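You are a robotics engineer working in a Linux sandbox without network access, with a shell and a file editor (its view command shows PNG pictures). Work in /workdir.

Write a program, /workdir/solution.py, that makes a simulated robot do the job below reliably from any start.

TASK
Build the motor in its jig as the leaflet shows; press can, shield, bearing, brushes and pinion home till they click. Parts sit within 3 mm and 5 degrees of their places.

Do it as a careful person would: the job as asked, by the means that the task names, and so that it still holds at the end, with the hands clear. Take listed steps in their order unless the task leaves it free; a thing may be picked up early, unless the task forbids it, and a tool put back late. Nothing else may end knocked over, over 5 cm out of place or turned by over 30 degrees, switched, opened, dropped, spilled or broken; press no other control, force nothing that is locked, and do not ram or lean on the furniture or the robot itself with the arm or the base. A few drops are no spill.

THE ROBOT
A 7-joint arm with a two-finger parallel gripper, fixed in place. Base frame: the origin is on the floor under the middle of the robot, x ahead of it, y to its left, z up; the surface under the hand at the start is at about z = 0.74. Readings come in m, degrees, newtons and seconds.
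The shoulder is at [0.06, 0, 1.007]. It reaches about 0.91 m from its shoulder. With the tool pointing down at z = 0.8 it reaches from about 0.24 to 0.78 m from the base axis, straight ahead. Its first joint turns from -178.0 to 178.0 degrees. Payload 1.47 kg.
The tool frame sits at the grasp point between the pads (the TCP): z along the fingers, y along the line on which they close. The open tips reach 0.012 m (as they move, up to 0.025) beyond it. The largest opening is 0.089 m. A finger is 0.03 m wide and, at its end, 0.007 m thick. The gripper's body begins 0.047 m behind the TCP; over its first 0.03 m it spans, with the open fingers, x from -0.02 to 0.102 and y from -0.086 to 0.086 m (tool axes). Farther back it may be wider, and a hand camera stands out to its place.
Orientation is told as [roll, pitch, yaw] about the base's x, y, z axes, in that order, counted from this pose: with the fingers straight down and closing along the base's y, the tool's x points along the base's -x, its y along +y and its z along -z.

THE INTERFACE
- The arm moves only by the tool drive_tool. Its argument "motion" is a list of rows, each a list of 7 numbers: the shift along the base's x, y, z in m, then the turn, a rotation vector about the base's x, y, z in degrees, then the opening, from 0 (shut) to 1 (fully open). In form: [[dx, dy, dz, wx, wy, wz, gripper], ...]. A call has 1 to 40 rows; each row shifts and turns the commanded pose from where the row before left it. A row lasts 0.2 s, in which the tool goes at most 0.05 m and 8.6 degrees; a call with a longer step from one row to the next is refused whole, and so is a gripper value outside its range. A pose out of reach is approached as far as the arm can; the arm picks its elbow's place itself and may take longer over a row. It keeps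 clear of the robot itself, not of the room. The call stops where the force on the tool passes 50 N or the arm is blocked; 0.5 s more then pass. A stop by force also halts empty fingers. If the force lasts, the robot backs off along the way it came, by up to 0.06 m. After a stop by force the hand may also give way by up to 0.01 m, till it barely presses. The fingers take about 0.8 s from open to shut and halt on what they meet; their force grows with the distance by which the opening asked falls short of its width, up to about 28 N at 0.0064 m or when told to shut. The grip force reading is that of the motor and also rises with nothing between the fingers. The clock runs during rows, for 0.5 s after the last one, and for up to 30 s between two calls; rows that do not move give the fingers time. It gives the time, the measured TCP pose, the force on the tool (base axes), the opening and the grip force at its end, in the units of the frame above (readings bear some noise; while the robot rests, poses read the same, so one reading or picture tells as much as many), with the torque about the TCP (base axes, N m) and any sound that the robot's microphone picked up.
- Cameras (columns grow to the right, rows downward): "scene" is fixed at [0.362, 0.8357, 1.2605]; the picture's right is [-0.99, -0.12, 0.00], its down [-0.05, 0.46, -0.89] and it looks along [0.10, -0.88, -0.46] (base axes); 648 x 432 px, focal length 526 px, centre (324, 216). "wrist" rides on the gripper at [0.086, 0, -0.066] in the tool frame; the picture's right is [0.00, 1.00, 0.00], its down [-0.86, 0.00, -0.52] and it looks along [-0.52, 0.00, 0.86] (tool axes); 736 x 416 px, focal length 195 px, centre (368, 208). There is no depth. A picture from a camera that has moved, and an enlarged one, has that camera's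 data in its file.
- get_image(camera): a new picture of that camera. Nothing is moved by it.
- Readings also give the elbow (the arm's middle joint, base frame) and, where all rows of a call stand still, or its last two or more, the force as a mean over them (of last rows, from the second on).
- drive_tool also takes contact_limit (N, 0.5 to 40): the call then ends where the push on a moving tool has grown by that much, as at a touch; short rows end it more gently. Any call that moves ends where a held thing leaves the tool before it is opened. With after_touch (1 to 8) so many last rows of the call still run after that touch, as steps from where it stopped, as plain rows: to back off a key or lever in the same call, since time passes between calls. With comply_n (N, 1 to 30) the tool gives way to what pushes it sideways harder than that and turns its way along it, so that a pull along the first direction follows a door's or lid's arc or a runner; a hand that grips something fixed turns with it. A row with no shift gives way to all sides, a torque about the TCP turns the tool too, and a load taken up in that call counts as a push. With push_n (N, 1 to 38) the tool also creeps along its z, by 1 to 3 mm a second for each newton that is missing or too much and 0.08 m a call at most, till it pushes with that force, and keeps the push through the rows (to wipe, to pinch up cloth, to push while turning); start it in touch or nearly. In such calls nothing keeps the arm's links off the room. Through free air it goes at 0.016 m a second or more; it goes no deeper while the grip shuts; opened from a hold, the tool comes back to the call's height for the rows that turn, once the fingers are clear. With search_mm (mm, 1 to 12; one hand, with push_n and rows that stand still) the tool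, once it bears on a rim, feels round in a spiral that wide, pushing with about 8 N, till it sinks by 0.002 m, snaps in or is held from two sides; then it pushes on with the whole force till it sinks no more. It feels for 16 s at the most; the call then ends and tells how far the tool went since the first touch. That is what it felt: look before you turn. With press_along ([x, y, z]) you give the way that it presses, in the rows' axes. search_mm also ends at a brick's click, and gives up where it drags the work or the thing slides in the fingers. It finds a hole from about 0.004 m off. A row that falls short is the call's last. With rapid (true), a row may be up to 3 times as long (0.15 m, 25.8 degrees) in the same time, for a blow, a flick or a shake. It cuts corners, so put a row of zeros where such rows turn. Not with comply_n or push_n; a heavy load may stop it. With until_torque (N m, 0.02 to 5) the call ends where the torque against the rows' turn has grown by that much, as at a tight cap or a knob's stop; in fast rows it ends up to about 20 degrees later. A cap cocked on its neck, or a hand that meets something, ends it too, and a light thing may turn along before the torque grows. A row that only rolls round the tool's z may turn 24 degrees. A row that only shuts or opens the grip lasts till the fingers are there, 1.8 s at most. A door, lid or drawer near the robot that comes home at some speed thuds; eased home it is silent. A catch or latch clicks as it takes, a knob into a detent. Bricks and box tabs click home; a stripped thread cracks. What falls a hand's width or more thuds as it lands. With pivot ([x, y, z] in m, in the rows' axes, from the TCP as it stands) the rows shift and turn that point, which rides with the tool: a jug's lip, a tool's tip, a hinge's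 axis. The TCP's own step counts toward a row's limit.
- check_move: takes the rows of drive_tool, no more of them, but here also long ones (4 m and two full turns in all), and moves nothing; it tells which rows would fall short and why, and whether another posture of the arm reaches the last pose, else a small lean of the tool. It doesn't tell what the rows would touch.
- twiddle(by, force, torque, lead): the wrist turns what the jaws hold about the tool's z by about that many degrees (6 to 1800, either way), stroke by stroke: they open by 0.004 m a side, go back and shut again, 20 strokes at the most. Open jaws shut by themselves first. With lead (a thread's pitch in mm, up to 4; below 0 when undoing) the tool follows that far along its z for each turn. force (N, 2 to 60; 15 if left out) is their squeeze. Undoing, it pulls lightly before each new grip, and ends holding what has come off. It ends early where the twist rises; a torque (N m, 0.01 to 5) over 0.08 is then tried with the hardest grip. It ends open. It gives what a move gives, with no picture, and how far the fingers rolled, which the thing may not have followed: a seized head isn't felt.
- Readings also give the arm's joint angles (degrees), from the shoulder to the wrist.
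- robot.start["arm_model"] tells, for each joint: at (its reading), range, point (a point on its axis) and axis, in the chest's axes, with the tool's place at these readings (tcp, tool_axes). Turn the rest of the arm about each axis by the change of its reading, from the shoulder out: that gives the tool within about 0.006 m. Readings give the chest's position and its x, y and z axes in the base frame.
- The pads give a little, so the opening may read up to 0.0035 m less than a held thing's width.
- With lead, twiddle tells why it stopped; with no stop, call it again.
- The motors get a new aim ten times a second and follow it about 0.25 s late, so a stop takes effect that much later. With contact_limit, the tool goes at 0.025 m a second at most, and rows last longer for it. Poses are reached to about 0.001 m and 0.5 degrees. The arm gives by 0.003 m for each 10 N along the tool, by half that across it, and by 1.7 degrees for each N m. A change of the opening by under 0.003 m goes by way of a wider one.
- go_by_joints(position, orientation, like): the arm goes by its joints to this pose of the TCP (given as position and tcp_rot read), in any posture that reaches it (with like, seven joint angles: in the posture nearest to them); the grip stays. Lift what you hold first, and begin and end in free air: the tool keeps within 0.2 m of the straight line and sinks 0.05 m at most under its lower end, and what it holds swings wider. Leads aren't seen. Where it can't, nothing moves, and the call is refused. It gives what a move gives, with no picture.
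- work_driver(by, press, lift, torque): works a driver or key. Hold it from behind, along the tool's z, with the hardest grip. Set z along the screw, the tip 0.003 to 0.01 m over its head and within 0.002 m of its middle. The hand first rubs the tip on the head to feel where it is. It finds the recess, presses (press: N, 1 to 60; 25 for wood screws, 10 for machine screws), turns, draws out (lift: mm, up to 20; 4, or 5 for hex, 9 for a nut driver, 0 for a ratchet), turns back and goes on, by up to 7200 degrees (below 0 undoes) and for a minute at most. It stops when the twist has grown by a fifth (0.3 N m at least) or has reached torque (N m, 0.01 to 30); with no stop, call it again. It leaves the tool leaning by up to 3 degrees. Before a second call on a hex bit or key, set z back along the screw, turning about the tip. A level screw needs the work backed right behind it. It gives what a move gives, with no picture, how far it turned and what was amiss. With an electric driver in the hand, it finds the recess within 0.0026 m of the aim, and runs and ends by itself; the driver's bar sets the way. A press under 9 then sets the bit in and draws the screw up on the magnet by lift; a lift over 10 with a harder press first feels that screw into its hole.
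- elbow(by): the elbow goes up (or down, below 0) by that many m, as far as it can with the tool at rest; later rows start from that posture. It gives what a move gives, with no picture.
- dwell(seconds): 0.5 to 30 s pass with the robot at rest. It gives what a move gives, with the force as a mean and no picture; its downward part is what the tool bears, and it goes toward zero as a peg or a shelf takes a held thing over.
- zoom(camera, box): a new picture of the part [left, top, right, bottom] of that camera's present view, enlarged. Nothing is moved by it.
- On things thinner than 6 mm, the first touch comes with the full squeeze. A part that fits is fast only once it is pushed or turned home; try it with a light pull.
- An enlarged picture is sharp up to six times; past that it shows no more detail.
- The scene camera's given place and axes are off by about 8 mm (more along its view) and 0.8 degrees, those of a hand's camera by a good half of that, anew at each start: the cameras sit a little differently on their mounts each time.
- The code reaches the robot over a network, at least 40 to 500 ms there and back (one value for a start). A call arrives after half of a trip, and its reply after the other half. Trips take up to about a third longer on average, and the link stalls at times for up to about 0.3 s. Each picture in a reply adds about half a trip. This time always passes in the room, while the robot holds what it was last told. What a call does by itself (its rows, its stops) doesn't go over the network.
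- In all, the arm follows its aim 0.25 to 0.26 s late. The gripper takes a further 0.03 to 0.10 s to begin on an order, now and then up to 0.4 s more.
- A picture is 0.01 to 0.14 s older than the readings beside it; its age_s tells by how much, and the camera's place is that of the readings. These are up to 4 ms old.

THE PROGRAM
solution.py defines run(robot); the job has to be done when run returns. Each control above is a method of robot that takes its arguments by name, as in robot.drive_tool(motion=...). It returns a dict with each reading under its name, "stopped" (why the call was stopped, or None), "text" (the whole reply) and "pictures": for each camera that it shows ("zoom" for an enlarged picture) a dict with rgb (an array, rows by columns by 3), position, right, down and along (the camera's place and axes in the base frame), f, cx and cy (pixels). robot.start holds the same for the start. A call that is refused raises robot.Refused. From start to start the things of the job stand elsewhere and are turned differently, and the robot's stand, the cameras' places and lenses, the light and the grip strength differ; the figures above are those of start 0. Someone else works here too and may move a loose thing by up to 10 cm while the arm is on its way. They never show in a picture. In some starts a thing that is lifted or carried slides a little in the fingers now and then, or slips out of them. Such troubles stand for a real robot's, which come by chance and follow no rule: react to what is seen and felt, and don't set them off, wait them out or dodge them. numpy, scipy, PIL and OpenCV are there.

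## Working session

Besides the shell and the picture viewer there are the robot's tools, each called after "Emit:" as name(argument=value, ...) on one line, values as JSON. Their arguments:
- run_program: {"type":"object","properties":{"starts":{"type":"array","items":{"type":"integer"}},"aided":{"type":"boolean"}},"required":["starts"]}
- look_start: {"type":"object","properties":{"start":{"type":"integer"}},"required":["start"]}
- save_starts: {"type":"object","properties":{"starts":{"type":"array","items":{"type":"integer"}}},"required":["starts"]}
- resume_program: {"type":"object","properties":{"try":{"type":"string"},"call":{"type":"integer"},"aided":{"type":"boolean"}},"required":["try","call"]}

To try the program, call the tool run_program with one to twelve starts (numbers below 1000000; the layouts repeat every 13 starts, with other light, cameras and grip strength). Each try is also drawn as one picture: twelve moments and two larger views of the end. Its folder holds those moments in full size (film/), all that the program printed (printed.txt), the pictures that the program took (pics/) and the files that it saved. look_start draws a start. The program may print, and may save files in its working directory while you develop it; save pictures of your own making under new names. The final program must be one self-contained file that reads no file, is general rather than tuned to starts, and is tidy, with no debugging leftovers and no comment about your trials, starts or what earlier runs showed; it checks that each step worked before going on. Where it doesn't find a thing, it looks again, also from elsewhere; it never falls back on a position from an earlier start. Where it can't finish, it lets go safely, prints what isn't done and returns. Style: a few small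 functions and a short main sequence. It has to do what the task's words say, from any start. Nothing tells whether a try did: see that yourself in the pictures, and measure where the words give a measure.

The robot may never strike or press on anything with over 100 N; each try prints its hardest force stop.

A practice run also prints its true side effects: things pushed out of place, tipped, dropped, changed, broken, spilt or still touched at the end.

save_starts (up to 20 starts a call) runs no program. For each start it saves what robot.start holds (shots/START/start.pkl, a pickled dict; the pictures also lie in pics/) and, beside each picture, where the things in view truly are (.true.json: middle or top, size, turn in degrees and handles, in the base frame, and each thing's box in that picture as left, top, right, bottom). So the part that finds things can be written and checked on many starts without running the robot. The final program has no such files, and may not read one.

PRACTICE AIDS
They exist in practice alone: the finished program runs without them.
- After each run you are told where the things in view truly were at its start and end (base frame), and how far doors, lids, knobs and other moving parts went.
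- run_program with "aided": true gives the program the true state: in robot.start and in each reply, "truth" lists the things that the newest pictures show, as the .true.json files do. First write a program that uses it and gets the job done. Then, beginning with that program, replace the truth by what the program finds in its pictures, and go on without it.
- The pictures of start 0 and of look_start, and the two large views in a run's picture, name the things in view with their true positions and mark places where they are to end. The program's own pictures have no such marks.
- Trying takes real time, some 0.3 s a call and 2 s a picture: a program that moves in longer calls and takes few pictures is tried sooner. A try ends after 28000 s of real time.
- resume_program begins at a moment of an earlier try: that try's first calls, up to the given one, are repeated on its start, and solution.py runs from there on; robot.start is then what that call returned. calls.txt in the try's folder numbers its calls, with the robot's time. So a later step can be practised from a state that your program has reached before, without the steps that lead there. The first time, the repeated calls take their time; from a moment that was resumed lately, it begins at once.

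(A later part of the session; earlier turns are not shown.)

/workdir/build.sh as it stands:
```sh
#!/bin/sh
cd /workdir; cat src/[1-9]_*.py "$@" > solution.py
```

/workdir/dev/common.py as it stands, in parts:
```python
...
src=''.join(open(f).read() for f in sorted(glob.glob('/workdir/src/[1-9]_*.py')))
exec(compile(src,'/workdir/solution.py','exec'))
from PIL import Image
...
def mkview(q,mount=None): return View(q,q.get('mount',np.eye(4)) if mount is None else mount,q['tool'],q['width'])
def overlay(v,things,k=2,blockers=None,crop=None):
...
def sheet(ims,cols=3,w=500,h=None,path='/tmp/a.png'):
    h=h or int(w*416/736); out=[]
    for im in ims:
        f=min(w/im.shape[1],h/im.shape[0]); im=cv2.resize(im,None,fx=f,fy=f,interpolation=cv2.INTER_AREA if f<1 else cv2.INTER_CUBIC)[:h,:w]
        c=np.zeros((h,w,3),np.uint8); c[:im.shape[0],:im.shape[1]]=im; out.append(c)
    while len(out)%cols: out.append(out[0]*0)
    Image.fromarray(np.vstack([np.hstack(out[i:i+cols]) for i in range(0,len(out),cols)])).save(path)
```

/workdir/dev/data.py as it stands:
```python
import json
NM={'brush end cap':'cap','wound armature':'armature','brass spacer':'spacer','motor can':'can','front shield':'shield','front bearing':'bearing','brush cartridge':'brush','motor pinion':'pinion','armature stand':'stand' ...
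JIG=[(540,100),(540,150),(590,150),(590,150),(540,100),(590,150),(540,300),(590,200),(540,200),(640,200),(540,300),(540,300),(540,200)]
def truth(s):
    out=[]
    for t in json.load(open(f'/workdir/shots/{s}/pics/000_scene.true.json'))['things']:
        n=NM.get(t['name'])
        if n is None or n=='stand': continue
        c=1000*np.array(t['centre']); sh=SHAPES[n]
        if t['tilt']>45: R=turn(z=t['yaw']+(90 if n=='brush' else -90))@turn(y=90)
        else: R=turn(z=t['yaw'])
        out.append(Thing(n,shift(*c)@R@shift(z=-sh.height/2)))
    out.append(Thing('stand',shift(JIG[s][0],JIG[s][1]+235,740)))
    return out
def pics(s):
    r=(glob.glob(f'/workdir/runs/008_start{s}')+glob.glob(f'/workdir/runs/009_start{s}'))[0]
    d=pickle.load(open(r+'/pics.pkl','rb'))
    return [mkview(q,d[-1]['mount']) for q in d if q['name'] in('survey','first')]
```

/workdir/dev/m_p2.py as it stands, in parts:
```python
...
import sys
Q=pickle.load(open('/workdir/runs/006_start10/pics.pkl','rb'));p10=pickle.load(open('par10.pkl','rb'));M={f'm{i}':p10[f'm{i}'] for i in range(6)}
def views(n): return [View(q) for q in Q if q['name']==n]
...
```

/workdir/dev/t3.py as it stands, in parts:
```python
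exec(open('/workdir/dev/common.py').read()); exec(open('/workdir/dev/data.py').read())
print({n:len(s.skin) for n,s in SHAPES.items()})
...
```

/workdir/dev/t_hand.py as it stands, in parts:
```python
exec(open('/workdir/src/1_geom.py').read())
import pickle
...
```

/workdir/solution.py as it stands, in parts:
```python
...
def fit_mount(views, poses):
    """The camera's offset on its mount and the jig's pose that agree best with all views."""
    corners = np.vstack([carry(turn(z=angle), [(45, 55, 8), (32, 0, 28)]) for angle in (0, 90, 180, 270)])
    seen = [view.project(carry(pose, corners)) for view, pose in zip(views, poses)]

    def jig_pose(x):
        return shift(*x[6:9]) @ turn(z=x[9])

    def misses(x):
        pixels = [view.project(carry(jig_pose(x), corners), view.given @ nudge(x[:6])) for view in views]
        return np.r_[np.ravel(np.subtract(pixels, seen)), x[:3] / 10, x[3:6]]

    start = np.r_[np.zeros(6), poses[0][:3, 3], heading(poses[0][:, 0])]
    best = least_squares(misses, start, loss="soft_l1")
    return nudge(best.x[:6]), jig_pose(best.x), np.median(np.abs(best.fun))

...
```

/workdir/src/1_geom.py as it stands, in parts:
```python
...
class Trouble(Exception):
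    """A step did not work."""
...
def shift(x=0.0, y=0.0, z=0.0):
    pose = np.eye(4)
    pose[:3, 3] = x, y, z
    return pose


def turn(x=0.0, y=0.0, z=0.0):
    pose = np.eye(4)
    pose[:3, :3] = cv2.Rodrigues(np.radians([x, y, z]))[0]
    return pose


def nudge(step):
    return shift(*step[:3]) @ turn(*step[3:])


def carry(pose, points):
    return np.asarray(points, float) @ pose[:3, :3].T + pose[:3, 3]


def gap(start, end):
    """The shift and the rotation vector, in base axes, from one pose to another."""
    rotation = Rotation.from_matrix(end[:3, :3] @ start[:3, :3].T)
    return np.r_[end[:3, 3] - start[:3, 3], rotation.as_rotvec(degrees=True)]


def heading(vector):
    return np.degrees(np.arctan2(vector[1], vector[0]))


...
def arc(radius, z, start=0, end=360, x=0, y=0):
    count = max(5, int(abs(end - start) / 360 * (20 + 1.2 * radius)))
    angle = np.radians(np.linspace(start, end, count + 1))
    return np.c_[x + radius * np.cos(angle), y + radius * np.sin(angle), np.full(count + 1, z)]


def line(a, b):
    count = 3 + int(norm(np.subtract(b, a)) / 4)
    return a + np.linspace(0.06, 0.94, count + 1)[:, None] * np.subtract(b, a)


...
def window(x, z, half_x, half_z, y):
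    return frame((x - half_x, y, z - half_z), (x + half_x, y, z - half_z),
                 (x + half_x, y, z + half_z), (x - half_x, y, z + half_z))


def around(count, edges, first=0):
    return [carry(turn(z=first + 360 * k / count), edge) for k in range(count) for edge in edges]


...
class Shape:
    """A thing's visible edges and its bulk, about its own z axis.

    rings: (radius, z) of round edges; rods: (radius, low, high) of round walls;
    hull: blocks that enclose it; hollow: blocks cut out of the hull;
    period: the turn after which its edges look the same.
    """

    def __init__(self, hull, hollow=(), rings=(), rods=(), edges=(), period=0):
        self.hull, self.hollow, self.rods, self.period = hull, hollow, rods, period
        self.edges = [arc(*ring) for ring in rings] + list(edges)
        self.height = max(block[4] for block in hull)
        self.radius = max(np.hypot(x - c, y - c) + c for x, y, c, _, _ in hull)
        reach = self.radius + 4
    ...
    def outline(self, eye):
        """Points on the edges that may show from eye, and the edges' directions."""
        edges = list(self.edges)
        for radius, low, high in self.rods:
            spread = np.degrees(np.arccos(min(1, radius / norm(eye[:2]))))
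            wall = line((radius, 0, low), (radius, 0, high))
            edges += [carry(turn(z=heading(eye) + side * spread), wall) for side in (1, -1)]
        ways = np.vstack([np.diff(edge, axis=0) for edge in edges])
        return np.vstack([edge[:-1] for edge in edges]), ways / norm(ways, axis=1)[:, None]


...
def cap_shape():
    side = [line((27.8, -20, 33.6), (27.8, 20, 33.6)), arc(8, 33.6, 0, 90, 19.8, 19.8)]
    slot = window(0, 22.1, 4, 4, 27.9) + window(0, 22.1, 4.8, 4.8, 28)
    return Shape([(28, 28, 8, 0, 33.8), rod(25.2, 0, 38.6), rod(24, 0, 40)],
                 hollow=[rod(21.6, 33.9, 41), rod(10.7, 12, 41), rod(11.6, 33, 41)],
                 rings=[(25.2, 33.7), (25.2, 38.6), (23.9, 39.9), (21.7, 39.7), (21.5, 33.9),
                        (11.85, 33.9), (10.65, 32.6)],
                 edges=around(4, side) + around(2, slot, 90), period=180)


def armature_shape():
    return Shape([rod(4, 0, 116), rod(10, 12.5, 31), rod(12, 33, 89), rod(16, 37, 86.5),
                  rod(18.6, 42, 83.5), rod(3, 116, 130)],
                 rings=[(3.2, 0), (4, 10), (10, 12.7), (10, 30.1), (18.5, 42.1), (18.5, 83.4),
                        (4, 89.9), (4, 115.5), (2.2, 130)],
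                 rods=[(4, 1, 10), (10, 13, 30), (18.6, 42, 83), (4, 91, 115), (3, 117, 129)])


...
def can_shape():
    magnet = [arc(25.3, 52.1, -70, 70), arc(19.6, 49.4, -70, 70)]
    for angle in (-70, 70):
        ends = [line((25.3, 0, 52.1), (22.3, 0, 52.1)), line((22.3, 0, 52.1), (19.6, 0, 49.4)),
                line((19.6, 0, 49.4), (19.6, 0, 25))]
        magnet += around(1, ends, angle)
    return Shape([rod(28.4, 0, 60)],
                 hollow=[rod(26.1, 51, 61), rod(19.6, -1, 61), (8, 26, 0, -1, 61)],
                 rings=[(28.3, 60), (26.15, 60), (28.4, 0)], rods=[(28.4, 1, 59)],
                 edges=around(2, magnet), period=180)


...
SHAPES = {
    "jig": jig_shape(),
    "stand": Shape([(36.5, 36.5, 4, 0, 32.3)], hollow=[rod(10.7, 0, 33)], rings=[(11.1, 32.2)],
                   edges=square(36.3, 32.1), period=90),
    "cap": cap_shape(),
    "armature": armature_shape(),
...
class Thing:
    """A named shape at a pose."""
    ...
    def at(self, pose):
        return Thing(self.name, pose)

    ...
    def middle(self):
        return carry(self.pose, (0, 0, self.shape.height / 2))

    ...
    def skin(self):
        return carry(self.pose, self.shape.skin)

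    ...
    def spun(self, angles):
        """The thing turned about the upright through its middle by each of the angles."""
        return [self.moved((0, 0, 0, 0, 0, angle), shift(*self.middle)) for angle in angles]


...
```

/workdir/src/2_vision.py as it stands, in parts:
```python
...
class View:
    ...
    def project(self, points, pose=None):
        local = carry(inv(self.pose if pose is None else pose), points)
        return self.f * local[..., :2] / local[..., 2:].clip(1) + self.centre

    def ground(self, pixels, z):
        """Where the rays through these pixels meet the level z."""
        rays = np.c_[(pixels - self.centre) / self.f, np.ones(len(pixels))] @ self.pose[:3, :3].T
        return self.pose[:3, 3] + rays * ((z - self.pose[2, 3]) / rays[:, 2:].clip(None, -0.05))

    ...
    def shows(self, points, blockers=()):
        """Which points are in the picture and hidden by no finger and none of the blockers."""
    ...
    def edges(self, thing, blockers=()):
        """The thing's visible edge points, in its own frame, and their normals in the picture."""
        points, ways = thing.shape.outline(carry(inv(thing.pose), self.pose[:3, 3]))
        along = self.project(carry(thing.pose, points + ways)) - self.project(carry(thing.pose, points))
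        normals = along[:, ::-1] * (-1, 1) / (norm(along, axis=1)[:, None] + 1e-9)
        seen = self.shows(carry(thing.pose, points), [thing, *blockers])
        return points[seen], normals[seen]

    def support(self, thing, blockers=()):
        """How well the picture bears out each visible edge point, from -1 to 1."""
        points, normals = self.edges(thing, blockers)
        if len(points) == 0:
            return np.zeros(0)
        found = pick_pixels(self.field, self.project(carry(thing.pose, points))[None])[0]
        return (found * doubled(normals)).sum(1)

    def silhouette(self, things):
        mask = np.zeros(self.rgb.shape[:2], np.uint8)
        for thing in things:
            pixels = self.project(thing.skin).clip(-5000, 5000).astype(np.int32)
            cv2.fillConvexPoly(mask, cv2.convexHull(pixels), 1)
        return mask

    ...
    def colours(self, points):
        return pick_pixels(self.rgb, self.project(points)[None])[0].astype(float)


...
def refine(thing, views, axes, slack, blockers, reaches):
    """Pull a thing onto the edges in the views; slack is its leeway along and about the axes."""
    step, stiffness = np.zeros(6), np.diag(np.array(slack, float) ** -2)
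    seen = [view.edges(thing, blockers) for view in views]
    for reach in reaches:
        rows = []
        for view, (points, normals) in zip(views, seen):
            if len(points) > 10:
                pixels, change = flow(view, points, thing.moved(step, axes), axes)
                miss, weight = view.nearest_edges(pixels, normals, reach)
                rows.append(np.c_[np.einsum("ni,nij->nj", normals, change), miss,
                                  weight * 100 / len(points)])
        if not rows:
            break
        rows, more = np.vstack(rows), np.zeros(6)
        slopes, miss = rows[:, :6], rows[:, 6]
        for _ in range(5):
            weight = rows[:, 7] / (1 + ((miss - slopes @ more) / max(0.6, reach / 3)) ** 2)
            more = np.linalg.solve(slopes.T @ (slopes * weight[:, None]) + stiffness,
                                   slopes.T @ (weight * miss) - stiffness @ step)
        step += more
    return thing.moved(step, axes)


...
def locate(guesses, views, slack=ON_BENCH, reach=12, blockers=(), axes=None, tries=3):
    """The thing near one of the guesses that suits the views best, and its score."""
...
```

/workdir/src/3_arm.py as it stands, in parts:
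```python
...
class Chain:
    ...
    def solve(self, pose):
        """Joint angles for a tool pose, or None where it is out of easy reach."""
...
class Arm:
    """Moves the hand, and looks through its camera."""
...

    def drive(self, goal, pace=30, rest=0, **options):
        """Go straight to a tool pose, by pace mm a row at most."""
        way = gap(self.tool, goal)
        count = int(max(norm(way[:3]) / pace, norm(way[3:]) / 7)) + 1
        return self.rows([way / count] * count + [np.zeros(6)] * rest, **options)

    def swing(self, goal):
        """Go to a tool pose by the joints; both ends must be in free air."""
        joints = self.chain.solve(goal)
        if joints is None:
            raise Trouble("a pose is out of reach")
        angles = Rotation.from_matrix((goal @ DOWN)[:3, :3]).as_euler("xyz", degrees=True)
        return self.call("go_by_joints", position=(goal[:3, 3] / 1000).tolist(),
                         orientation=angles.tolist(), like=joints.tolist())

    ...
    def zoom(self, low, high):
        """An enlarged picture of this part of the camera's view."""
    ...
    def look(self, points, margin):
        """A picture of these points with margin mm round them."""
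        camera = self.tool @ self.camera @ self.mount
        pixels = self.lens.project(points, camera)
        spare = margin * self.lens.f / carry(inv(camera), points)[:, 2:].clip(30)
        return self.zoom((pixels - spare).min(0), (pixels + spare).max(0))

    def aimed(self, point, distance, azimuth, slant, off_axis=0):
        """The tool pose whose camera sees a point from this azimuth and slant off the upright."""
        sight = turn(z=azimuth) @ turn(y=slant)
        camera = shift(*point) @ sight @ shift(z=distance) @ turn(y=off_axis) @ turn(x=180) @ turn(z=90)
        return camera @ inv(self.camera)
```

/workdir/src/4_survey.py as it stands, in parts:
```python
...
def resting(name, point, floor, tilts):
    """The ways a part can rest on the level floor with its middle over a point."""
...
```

View /tmp/a.png

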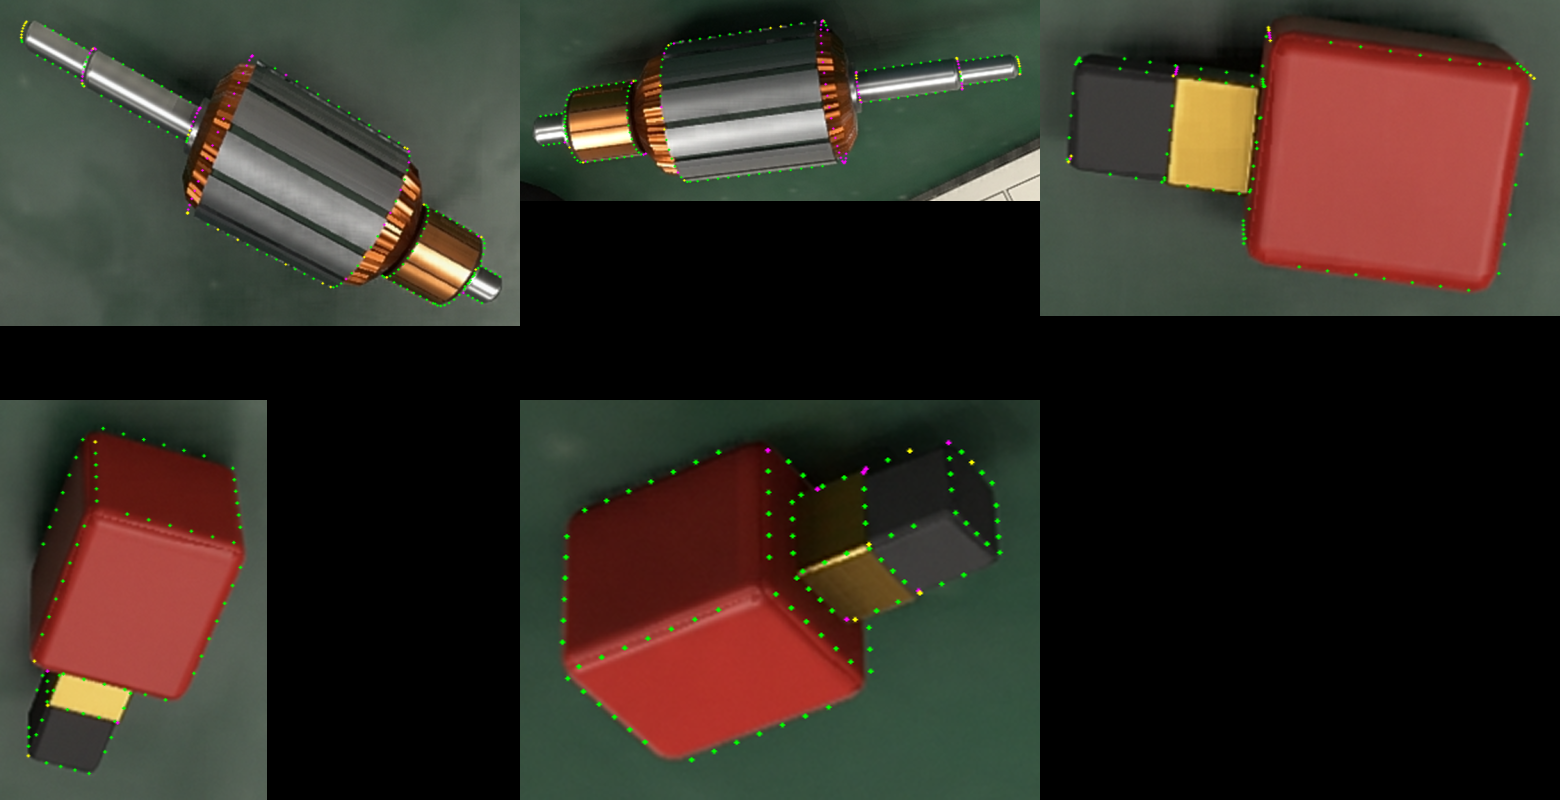

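```bash
cd /workdir && python3 - <<'E'
g=open('src/1_geom.py').read()
g=g.replace('''    count = max(5, int(abs(end - start) / 360 * (20 + 1.2 * radius)))
''','''    count = int(np.radians(end - start) * radius) + 2
''')
g=g.replace('''    count = 3 + int(norm(np.subtract(b, a)) / 4)
''','''    count = int(norm(np.subtract(b, a))) + 1
''')
g=g.replace('''        ways = np.vstack([np.diff(edge, axis=0) for edge in edges])
        return np.vstack([edge[:-1] for edge in edges]), ways / norm(ways, axis=1)[:, None]
''','''        points = np.vstack([(edge[1:] + edge[:-1]) / 2 for edge in edges])
        ways = np.vstack([np.diff(edge, axis=0) for edge in edges])
        stride = len(points) // 450 + 1
        return points[::stride], (ways / norm(ways, axis=1)[:, None])[::stride]
''')
g=g.replace('''    slot = window(0, 22.1, 4, 4, 27.9) + window(0, 22.1, 4.8, 4.8, 28)
''','''    slot = window(0, 22.1, 4, 4, 27.9) + window(0, 22.1, 4.8, 4.8, 28)
    terminals = window(-8, 21.4, 4.3, 4.7, -28.1) + window(8, 21.4, 4.3, 4.7, -28.1)
''')
g=g.replace("edges=around(4, side) + around(2, slot, 90), period=180)","edges=around(4, side) + around(2, slot, 90) + terminals, period=90)")
g=g.replace('''        magnet += around(1, ends, angle)
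''','''        magnet += around(1, ends, angle)
    label = [arc(28.5, z, -126, -54) for z in (16, 43)]
    label += [carry(turn(z=angle), line((28.5, 0, 16), (28.5, 0, 43))) for angle in (-126, -54)]
''')
g=g.replace("edges=around(2, magnet), period=180)","edges=around(2, magnet) + label, period=180)")
g=g.replace("period: the turn after which its edges look the same.","period: the turn after which it looks much the same, or 0 if it is round.")
open('src/1_geom.py','w').write(g)
v=open('src/2_vision.py').read()
v=v.replace('''    seen = [view.edges(thing, blockers) for view in views]
''','''    if not thing.shape.period:
        axis = thing.pose[:3, 2] @ axes[:3, :3]
        stiffness[3:, 3:] += 100 * np.outer(axis, axis)
    seen = [view.edges(thing, blockers) for view in views]
''')
open('src/2_vision.py','w').write(v)
E
cat > dev/t4.py <<'E'
exec(open('/workdir/dev/common.py').read()); exec(open('/workdir/dev/data.py').read())
d=pickle.load(open('runs/006_start10/pics.pkl','rb'))
M=nudge(np.array([-4.96,-1.56,6.,-0.49,-0.6,0.14]))
T=truth(10); ims=[]
names=['stand','can','cap','shield','armature','bearing','pinion','spacer','brush']
for i,q in enumerate(d):
    q['tool']=shift(z=5000); q['width']=88
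    v=mkview(q,M)
    t=min(T,key=lambda t:norm(v.project(t.middle[None])[0]-v.size/2))
    f,s=locate([t],[v],reach=4); 
    row=[]
    if i%2:
      for n in names:
        if (names.index(n)<5)!=(names.index(t.name)<5): row.append(0); continue
        row.append(locate(resting(n,t.middle+(3,-3,0),740,[90] if n in('brush','armature') else [0]),[v],reach=10,tries=2)[1])
    ev=[(v.support(g)-.35).sum() for g in f.spun([0,90,180,270])] if t.name in('cap','can') else []
    print(t.name.ljust(8),round(s,2),np.array(row),np.array(ev),gap(t.pose,f.pose)[5].round(1))
    if t.name in('cap','can','pinion'): ims.append(overlay(v,[f],2,crop=30))
sheet(ims,4,390,330)
E
python3 dev/t4.py
```

```text
cap      0.88 [] [171.12 171.62 170.53 171.44] 0.3
cap      0.82 [0.34 0.3  0.77 0.24 0.16 0.   0.   0.   0.  ] [160.91 140.11 158.09 144.81] 0.2
cap      0.79 [] [150.31 120.71 131.22 120.04] -0.0
cap      0.84 [0.3  0.22 0.8  0.34 0.22 0.   0.   0.   0.  ] [157.04 144.   164.71 136.2 ] 0.4
armature 0.47 [] [] 0.1
armature 0.33 [0.22 0.15 0.19 0.27 0.36 0.   0.   0.   0.  ] [] 0.5
can      0.77 [] [98.91 54.32 97.3  55.33] -0.5
can      0.81 [0.17 0.79 0.18 0.15 0.14 0.   0.   0.   0.  ] [136.66  74.39 113.17  81.45] -0.3
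can      0.74 [] [97.89 70.09 84.01 54.26] 0.1
shield   0.85 [0.26 0.11 0.31 0.84 0.18 0.   0.   0.   0.  ] [] -0.1
shield   0.85 [] [] -0.2
shield   0.79 [0.12 0.28 0.07 0.79 0.1  0.   0.   0.   0.  ] [] 0.2
shield   0.83 [] [] -0.2
spacer   0.89 [0.   0.   0.   0.   0.   0.24 0.34 0.89 0.22] [] -0.0
spacer   0.89 [] [] -0.0
spacer   0.82 [0.   0.   0.   0.   0.   0.19 0.4  0.82 0.26] [] 0.0
spacer   0.9 [] [] 0.0
bearing  0.91 [0.   0.   0.   0.   0.   0.91 0.17 0.37 0.29] [] 0.0
bearing  0.9 [] [] -0.0
bearing  0.78 [0.   0.   0.   0.   0.   0.78 0.31 0.47 0.28] [] -0.0
bearing  0.88 [] [] -0.0
brush    0.66 [0.   0.   0.   0.   0.   0.28 0.14 0.24 0.59] [] 1.8
brush    0.74 [] [] 0.3
brush    0.68 [0.   0.   0.   0.   0.   0.32 0.12 0.21 0.67] [] 2.4
brush    0.73 [] [] 0.3
pinion   0.8 [0.   0.   0.   0.   0.   0.2  0.8  0.54 0.26] [] -1.7
pinion   0.77 [] [] -1.0
pinion   0.66 [0.   0.   0.   0.   0.   0.07 0.67 0.37 0.28] [] 0.2
pinion   0.77 [] [] 1.6
stand    0.64 [0.64 0.06 0.12 0.16 0.05 0.   0.   0.   0.  ] [] -0.1
stand    0.72 [] [] 0.0
```

View /tmp/a.png

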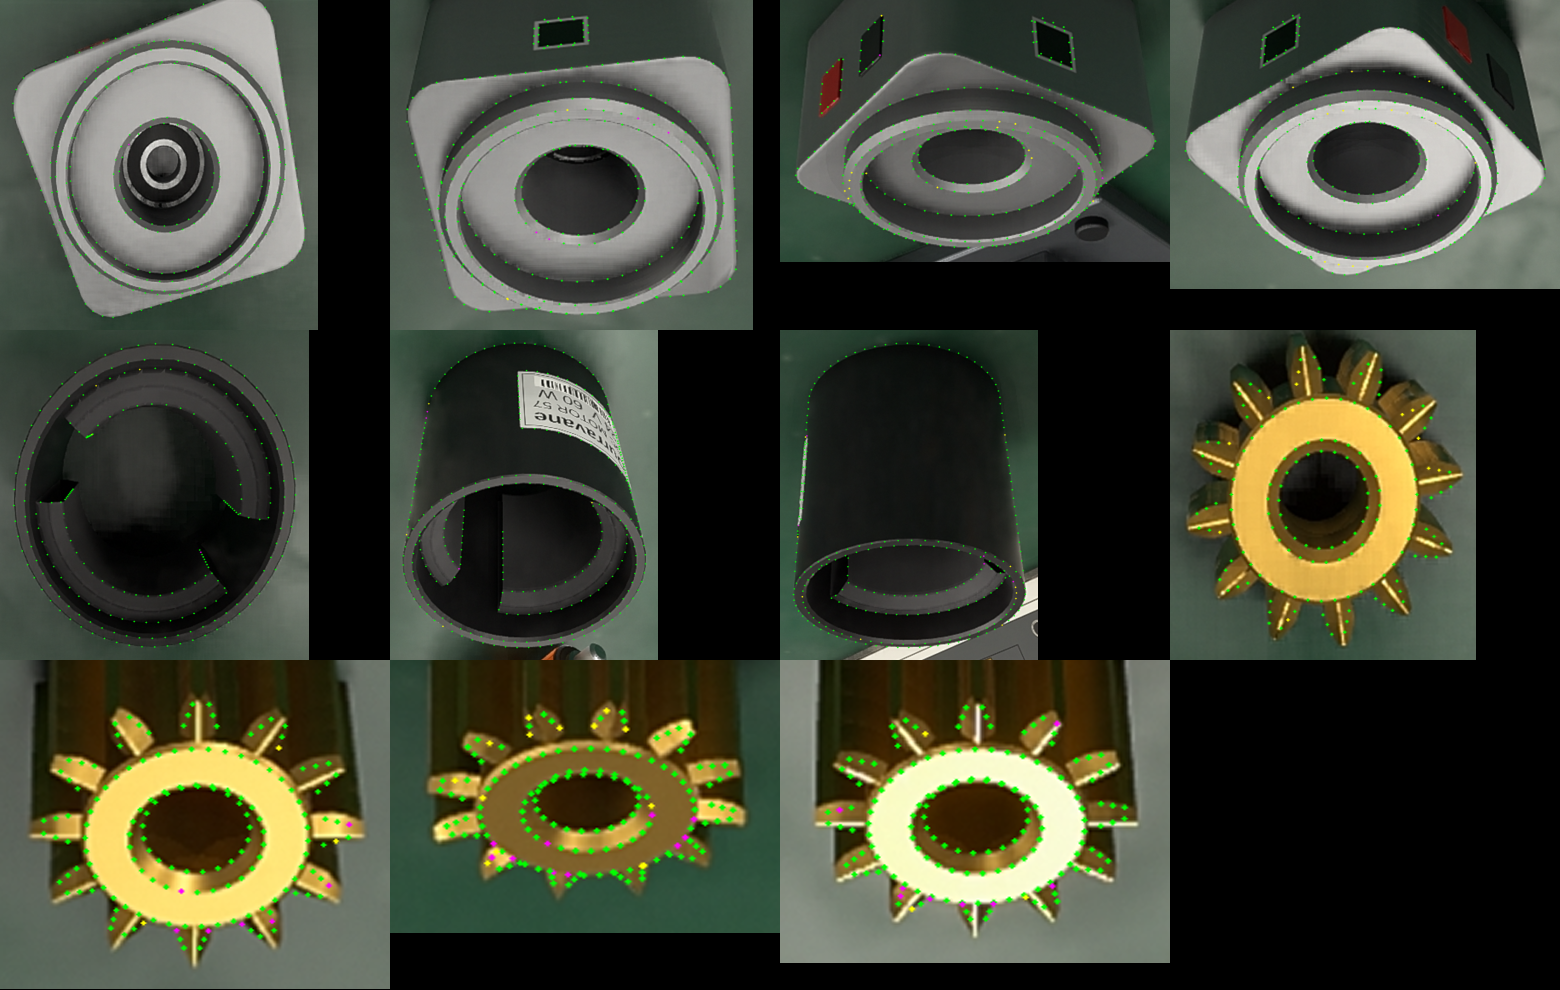

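```bash
cd /workdir && cat > dev/t5.py <<'E'
exec(open('/workdir/dev/common.py').read()); exec(open('/workdir/dev/data.py').read())
for s in range(13):
  T=truth(s); t=[t for t in T if t.name=='cap'][0]; out={}
  for v in pics(s):
    if not v.shows(t.middle[None])[0]: continue
    f,sc=locate([t],[v],reach=4)
    for x in(-8,8):
      for y in(-28.2,28.2):
        p=carry(f.pose,[(x,y,21.4)]); w=v.pose[:3,3]-p[0]; c=w@f.pose[:3,1]*np.sign(y)/norm(w)
        if c>.3 and v.shows(p,T)[0]: out[(x,int(y))]=v.colours(p)[0].astype(int).tolist()
  print(s,out)
E
python3 dev/t5.py; ls pics | head -30
```

```text
0 {(-8, 28): [94, 20, 17], (8, 28): [15, 20, 19]}
1 {(-8, 28): [73, 16, 14], (8, 28): [12, 18, 19]}
2 {(-8, -28): [11, 14, 11], (8, -28): [73, 17, 13]}
3 {(-8, 28): [57, 19, 15], (8, 28): [10, 16, 12]}
4 {}
5 {(-8, 28): [118, 31, 29], (8, 28): [22, 27, 27]}
6 {}
7 {}
8 {(-8, -28): [6, 9, 6], (8, -28): [42, 9, 6]}
9 {(-8, 28): [102, 20, 17], (8, 28): [17, 18, 17]}
10 {(-8, 28): [47, 26, 20], (8, 28): [12, 17, 13]}
11 {(-8, -28): [8, 11, 8], (8, -28): [53, 10, 7]}
12 {(-8, 28): [53, 22, 18], (8, 28): [11, 19, 17]}
all.png
leaf.png
m1.png
m2.png
m3.png
o.png
```

```bash
cd /workdir && cat > dev/t5.py <<'E'
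exec(open('/workdir/dev/common.py').read()); exec(open('/workdir/dev/data.py').read())
for s in range(13):
  T=truth(s); t=[t for t in T if t.name=='can'][0]; out={}
  for v in pics(s):
    if not v.shows(t.middle[None])[0]: continue
    for y in(-28.6,28.6):
        p=carry(t.pose,[(0,y,z) for z in range(20,40,2)]); w=v.pose[:3,3]-p[0]; c=w@t.pose[:3,1]*np.sign(y)/norm(w)
        if c>.25 and v.shows(p,T).all(): out[int(y)]=int(v.colours(p).mean())
  print(s,out)
E
python3 dev/t5.py; python3 -c "
from PIL import Image
im=Image.open('/workdir/pics/leaf.png'); print(im.size)"
```

```text
0 {-28: 94}
1 {-28: 69}
2 {}
3 {}
4 {28: 14}
5 {}
6 {28: 11}
7 {28: 18}
8 {-28: 110}
9 {28: 13}
10 {-28: 129, 28: 14}
11 {-28: 104, 28: 12}
12 {28: 18}
(1472, 1248)
```

View /workdir/pics/leaf.png

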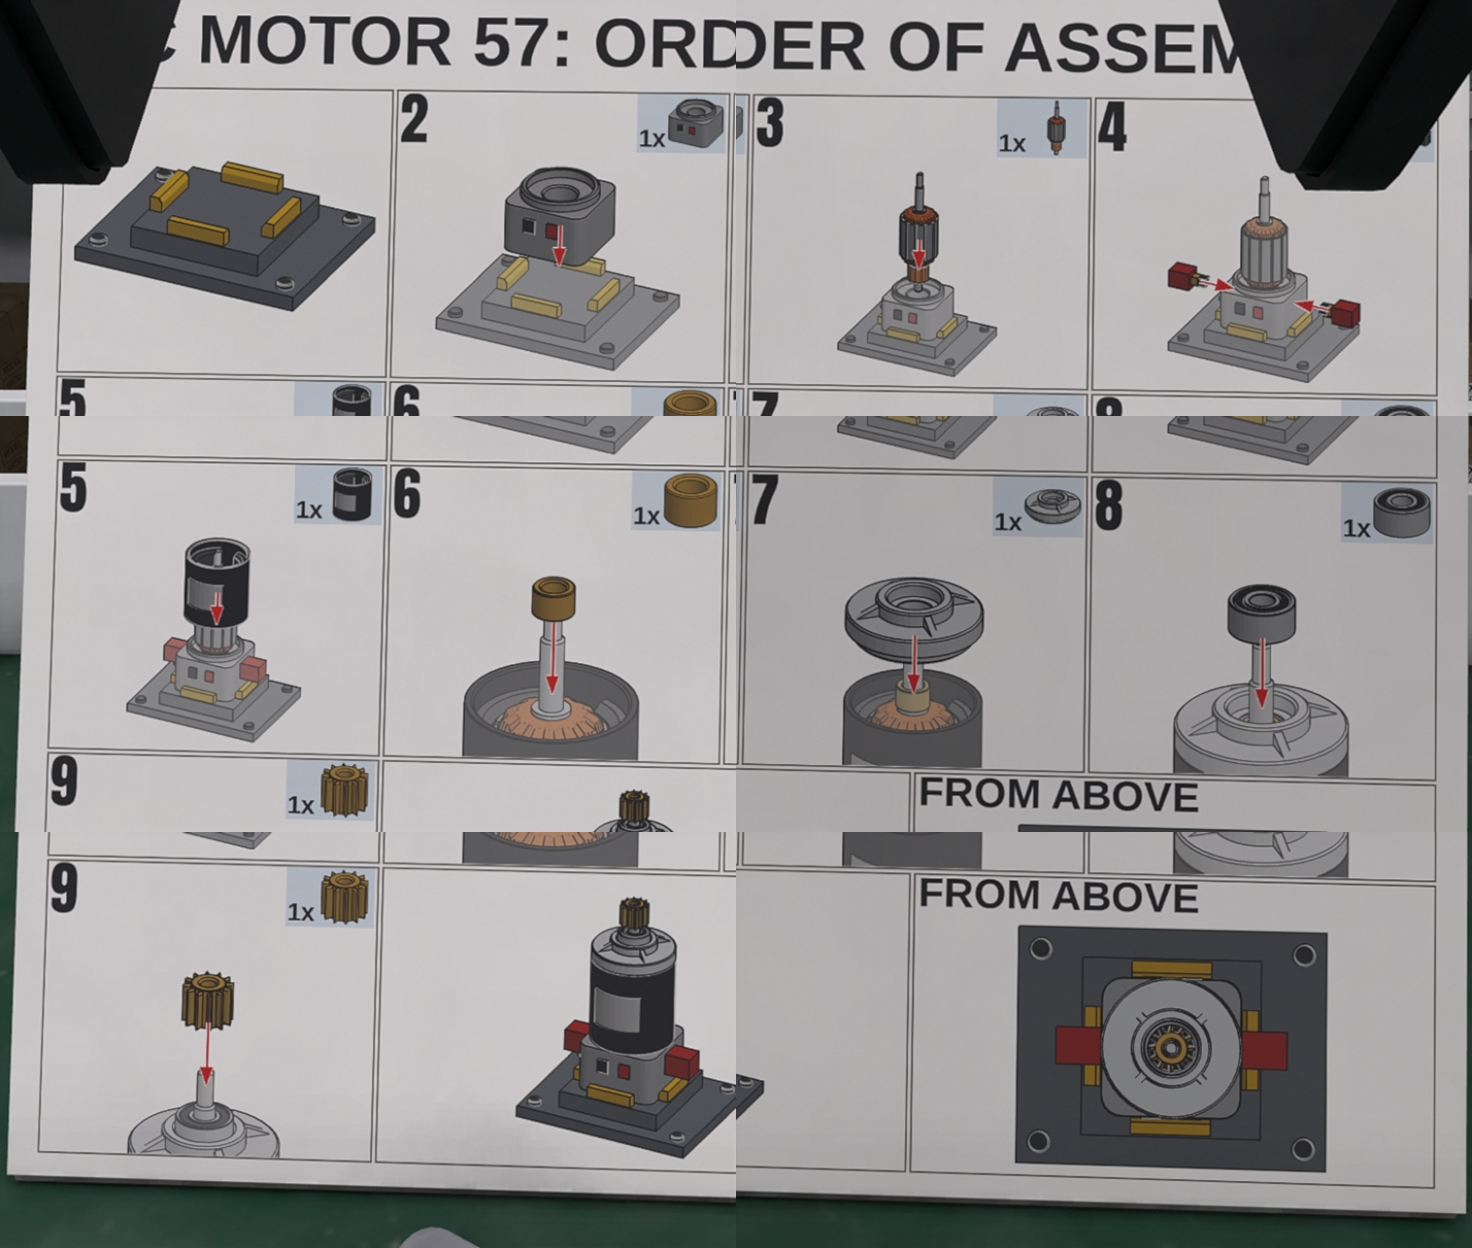

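```bash
cd /workdir
python3 - <<'E'
g=open('src/1_geom.py').read()
g=g.replace("around(2, slot, 90) + terminals, period=90)","around(2, slot, 90) + around(2, terminals), period=90)")
open('src/1_geom.py','w').write(g)
a=open('src/3_arm.py').read()
i=a.index('    def drive(self'); j=a.index('    def swing(self')
a=a[:i]+'''    def drive(self, *poses, pace=30, rest=2, **options):
        """Go through tool poses in straight lines, by pace mm a row at most."""
        steps = []
        for start, end in zip((self.tool, *poses), poses):
            way = gap(start, end)
            count = int(max(norm(way[:3]) / pace, norm(way[3:]) / 7)) + 1
            steps += [way / count] * count
        return self.rows(steps + [np.zeros(6)] * rest, **options)

    def settle(self, goal):
        """Make up what a move fell short by."""
        for _ in range(4):
            if norm(gap(self.tool, goal) * (1, 1, 1, 0.7, 0.7, 0.7)) < 0.35:
                return
            if self.drive(goal):
                break
        if norm(gap(self.tool, goal)) > 2.5:
            raise Trouble("the hand did not get to its place")

'''+a[j:]
open('src/3_arm.py','w').write(a)
E
cat > src/4_survey.py <<'E'


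# ---------------------------------------------------------------- survey

KIT = {"cap": 1, "armature": 1, "brush": 2, "can": 1, "spacer": 1, "shield": 1, "bearing": 1,
       "pinion": 1, "stand": 1}
LYING = ("armature", "brush")
HUES = {"red": (-12, 11), "brass": (11, 64), "blue": (200, 255)}
TINTS = {"brush": "red", "armature": "brass", "spacer": "brass", "pinion": "brass", "stand": "blue"}
WORK_AREA = (560, 200, 740)


def swell(mask, size):
    return cv2.dilate(mask, np.ones((size, size), np.uint8))


def opened(mask, size):
    return cv2.morphologyEx(mask, cv2.MORPH_OPEN, np.ones((size, size), np.uint8))


def tinted(view, tint):
    hsv = cv2.cvtColor(view.rgb.astype(np.float32) / 255, cv2.COLOR_RGB2HSV)
    first, last = HUES[tint]
    return ((hsv[..., 0] - first) % 360 < last - first) & (hsv[..., 1] > 0.42) & (hsv[..., 2] > 0.1)


def clutter(view):
    """Where an overview shows something other than the bare mat."""
    tone = np.log(cv2.GaussianBlur(view.rgb.astype(np.float32), (0, 0), 0.9) + 12)
    steep = cv2.morphologyEx(tone, cv2.MORPH_GRADIENT, np.ones((4, 4), np.uint8)).max(2) > 0.24
    areas = cv2.connectedComponents(opened(1 - steep.astype(np.uint8), 7), connectivity=4)[1]
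    return (areas != np.bincount(areas.ravel())[1:].argmax() + 1).astype(np.uint8)


def set_down(thing, point):
    """The thing, turned as it is, with its middle over a point and its foot at that height."""
    return thing.at(shift(*np.subtract(point, (*thing.middle[:2], thing.skin[:, 2].min()))) @ thing.pose)


def resting(name, point, tilt):
    """Guesses at how a thing with this tilt rests at a point."""
    thing = set_down(Thing(name, turn(y=tilt)), point)
    return thing.spun(np.arange(0, 360 if tilt == 90 else max(thing.shape.period, 1), 10))


def find_jig(view):
    """The jig, with its x axis away from the robot, and the score of that fit."""
    radius = np.hypot(*np.mgrid[-45:46, -45:46]) * (view.pose[2, 3] - WORK_AREA[2] - 28) / view.f
    band = np.exp(-((radius - 33) / 6) ** 2).astype(np.float32)
    guides = cv2.filter2D(tinted(view, "brass").astype(np.float32), -1, band)
    x, y, _ = view.ground(np.array([cv2.minMaxLoc(guides)[3]]), WORK_AREA[2] + 28)[0]
    guesses = Thing("jig", shift(x, y, WORK_AREA[2])).spun(heading((x, y)) + np.arange(-88, 90, 4))
    return locate(guesses, [view], (30, 30, 10, 0.5, 0.5, 30), reach=35)


def fit_mount(views, jigs):
    """The camera's offset on its mount and the jig's pose that agree best with all views."""
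    corners = np.vstack(around(4, [[(45, 55, 8), (32, 0, 28)]]))
    seen = [view.project(carry(jig.pose, corners)) for view, jig in zip(views, jigs)]

    def jig_pose(x):
        return shift(*x[6:9]) @ turn(z=x[9])

    def misses(x):
        pixels = [view.project(carry(jig_pose(x), corners), view.given @ nudge(x[:6])) for view in views]
        return np.r_[np.ravel(np.subtract(pixels, seen)), x[:3] / 10, x[3:6]]

    start = np.r_[np.zeros(6), jigs[0].pose[:3, 3], heading(jigs[0].pose[:, 0])]
    best = least_squares(misses, start, loss="soft_l1")
    return nudge(best.x[:6]), jig_pose(best.x), np.median(np.abs(best.fun))


def overview(arm, point):
    """A wide picture from high over a point, with the fingers left out."""
    poses = (arm.aimed(point, 390, 0, slant, 18) for slant in range(0, -65, -8))
    arm.swing(next((pose for pose in poses if arm.chain.solve(pose) is not None), None))
    arm.drive(arm.tool)
    return arm.zoom(np.array([155, 0]), np.array([581, 241]))


def calibrate(arm):
    """Find the jig, and look at it from all round to learn how the camera sits."""
    for aside in 0, 120, -120, 240:
        jig, fit = find_jig(overview(arm, np.add(WORK_AREA, (0, aside, 0))))
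        if fit < 0.4:
            continue
        views, jigs, bearing = [], [], heading(jig.middle)
        for azimuth, slant, side in ((-135, 31, 0), (-70, 52, 0), (0, 20, 100), (0, 20, -100),
                                     (70, 8, 0), (135, 42, 0)):
            point = jig.middle + turn(z=bearing)[:3, :3] @ (0, side, 6)
            pose = arm.aimed(point, 205, bearing + azimuth, slant, 6)
            if arm.chain.solve(pose) is not None:
                arm.swing(pose)
                arm.drive(pose)
                view = arm.look(jig.middle[None], 70)
                seen, fit = locate([jig], [view], (30, 30, 30, 3, 3, 5), reach=20)
                views, jigs = views + [view] * int(fit > 0.3), jigs + [seen] * int(fit > 0.3)
        if len(views) >= 4:
            mount, pose, miss = fit_mount(views, jigs)
            if miss < 1:
                arm.mount = mount
                return jig.at(pose)
    raise Trouble("the jig was not found")


class Bench:
    """What is known to be where: the jig with what is built in it, loose things, the leaflet."""

    def __init__(self, arm, jig):
        self.arm, self.jig, self.level = arm, jig, jig.pose[2, 3]
        self.built, self.loose, self.walls = [jig], [], np.zeros((0, 3))
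        self.spots = [carry(jig.pose, (x, y, 0))
                      for x, y in ((-130, -170), (130, -170), (130, 170), (-130, 170))]
        self.spots += [carry(jig.pose, (x, y, 0))
                       for x, y in ((0, 0), (0, 380), (-200, 0), (200, 0), (0, -380))]

    def others(self, *things):
        return [other for other in self.built + self.loose if other not in things]

    def spare(self, name):
        """How many of these parts are not yet built in."""
        return KIT[name] - sum(thing.name == name for thing in self.built)

    def note(self, thing):
        """Add a loose thing, in place of the one that was seen longest ago."""
        kin = [other for other in self.loose if other.name == thing.name]
        stale = kin[:max(0, len(kin) + 1 - self.spare(thing.name))]
        self.loose = [other for other in self.loose if other not in stale] + [thing]

    def identify(self, region, names, tilts):
        """Enlarge a region of points on a floor and tell which of the named things rests there."""
        view, middle = self.arm.look(region, 22), (region.min(0) + region.max(0)) / 2
        extent = np.ptp(region, axis=0).max()
        tints = {tint: tinted(view, tint) for tint in HUES}
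        best, best_rank = None, 0
        for name, tilt in itertools.product(names, tilts):
            size = max(2 * SHAPES[name].radius, SHAPES[name].height)
            if size > 1.8 * extent or (name in TINTS and tints[TINTS[name]].sum() < 150):
                continue
            guesses = resting(name, middle, (tilt + 90 * (name in LYING)) % 270)
            thing, fit = locate(guesses, [view], reach=max(10, extent / 2), blockers=self.others())
            mask = view.silhouette([thing]) > 0
            shares = {tint: where[mask].sum() / (mask.sum() + 1) for tint, where in tints.items()}
            tint = max(shares, key=shares.get) if max(shares.values()) > 0.08 else None
            rank = fit * min(1, size / extent) ** 0.7 * (tint == TINTS.get(name)) * (fit > least_fit(name))
            debug("  id", name, tilt, round(fit, 2), tint, round(rank, 2), round(extent))
            if rank > best_rank:
                best, best_rank = thing, rank
        keep(view, [best] if best else [], "id")
        return best

    def survey(self, point, tilts=(0,)):
        """Bring the map up to date round a point; returns the loose things that were seen."""
        view = overview(self.arm, (*point[:2], self.level))
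        mask, seen = clutter(view), []
        for thing in list(self.loose):
            if view.shows(thing.skin, self.others(thing)).mean() > 0.7:
                self.loose.remove(thing)
                if swell(mask, 3)[view.silhouette([thing]) > 0].mean() > 0.93 or self.still_there(thing):
                    self.loose.append(thing)
                    seen.append(thing)
        mask[swell(view.silhouette(self.others()), 11) > 0] = 0
        self.map_walls(view, mask)
        while (region := self.next_patch(view, mask)) is not None:
            names = [name for name in KIT if sum(t.name == name for t in seen) < self.spare(name)]
            thing = self.identify(region, names, tilts)
            if thing:
                self.note(thing)
                seen.append(thing)
                mask[swell(view.silhouette([thing]), 11) > 0] = 0
        keep(view, self.others(), "survey")
        return seen

    def still_there(self, thing):
        view = self.arm.look(thing.skin, 12)
        return locate([thing], [view], reach=3, blockers=self.others(thing))[1] > least_fit(thing.name)

    def map_walls(self, view, mask):
        """Take big patches beyond the jig, such as the leaflet, out of the mask as steep slopes."""
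        big = opened(mask, 75)
        mask[swell(big, 25) > 0] = 0
        rows, columns = 6 * np.array(np.nonzero(big[::6, ::6]))
        points = view.ground(np.c_[columns, rows], self.level)
        depth = cv2.distanceTransform(big, cv2.DIST_L2, 3)[rows, columns]
        points[:, 2] += (5 + 2 * depth * (view.pose[2, 3] - self.level) / view.f).clip(0, 270)
        self.walls = points[carry(inv(self.jig.pose), points)[:, 0] > 80]

    def next_patch(self, view, mask):
        """The points on the bench under the largest whole patch in the mask that is not yet tried."""
        while True:
            _, labels, boxes, _ = cv2.connectedComponentsWithStats(opened((mask == 1).astype(np.uint8), 7))
            if len(boxes) == 1:
                return None
            label = boxes[1:, 4].argmax() + 1
            mask[labels == label] = 2
            corner, size = boxes[label, :2], boxes[label, 2:4]
            if corner.min() > 0 and (corner + size < view.size).all() and size.max() > 9:
                region = view.ground(np.argwhere(labels == label)[:, ::-1], self.level + 8)
                return region - (0, 0, 8)


def least_fit(name):
    return 0.25 if name == "armature" else 0.4
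E
cat > dev/head.py <<'E'


import pickle, time
np.set_printoptions(suppress=True, precision=2, linewidth=200)
KEPT = []
VERBOSE = True
def debug(*a):
    if VERBOSE: print(*a)
def keep(v, things, name):
    KEPT.append(dict(name=name, rgb=v.rgb, f=v.f, cx=v.centre[0]+.5, cy=v.centre[1]+.5, position=v.given[:3,3]/1000, right=v.given[:3,0], down=v.given[:3,1], along=v.given[:3,2], tool=v.tool, width=v.width, mount=inv(v.given)@v.pose, things=[(t.name,t.pose) for t in things]))
def dump():
    pickle.dump(KEPT, open('pics.pkl','wb'))
E
cat > dev/tail_survey.py <<'E'

def run(robot):
    try:
        arm=Arm(robot); jig=calibrate(arm); b=Bench(arm,jig)
        for p in b.spots[:4]:
            t=time.process_time(); s=b.survey(p); debug('survey',[t.name for t in s],len(b.walls),round(time.process_time()-t,1))
        print('-'*1500)
        print(' '.join(f"{t.name}{t.middle.round().astype(int)[:2]}{heading(t.pose[:,2 if t.name in LYING else 0]):.0f}" for t in b.loose))
    finally: dump()
E
sed -i 's/^exec(compile(src,/src+=open("\/workdir\/dev\/head.py").read()\nexec(compile(src,/' dev/common.py
python3 - <<'E'
a=open('/workdir/src/3_arm.py').read()
a=a.replace('''        joints = self.chain.solve(goal)
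        if joints is None:
            raise Trouble("a pose is out of reach")
        angles''','''        joints = None if goal is None else self.chain.solve(goal)
        if joints is None:
            raise Trouble("a pose is out of reach")
        angles''')
open('/workdir/src/3_arm.py','w').write(a)
E
./build.sh dev/head.py dev/tail_survey.py; python3 -c "import solution"
```

```text
(no output)
```

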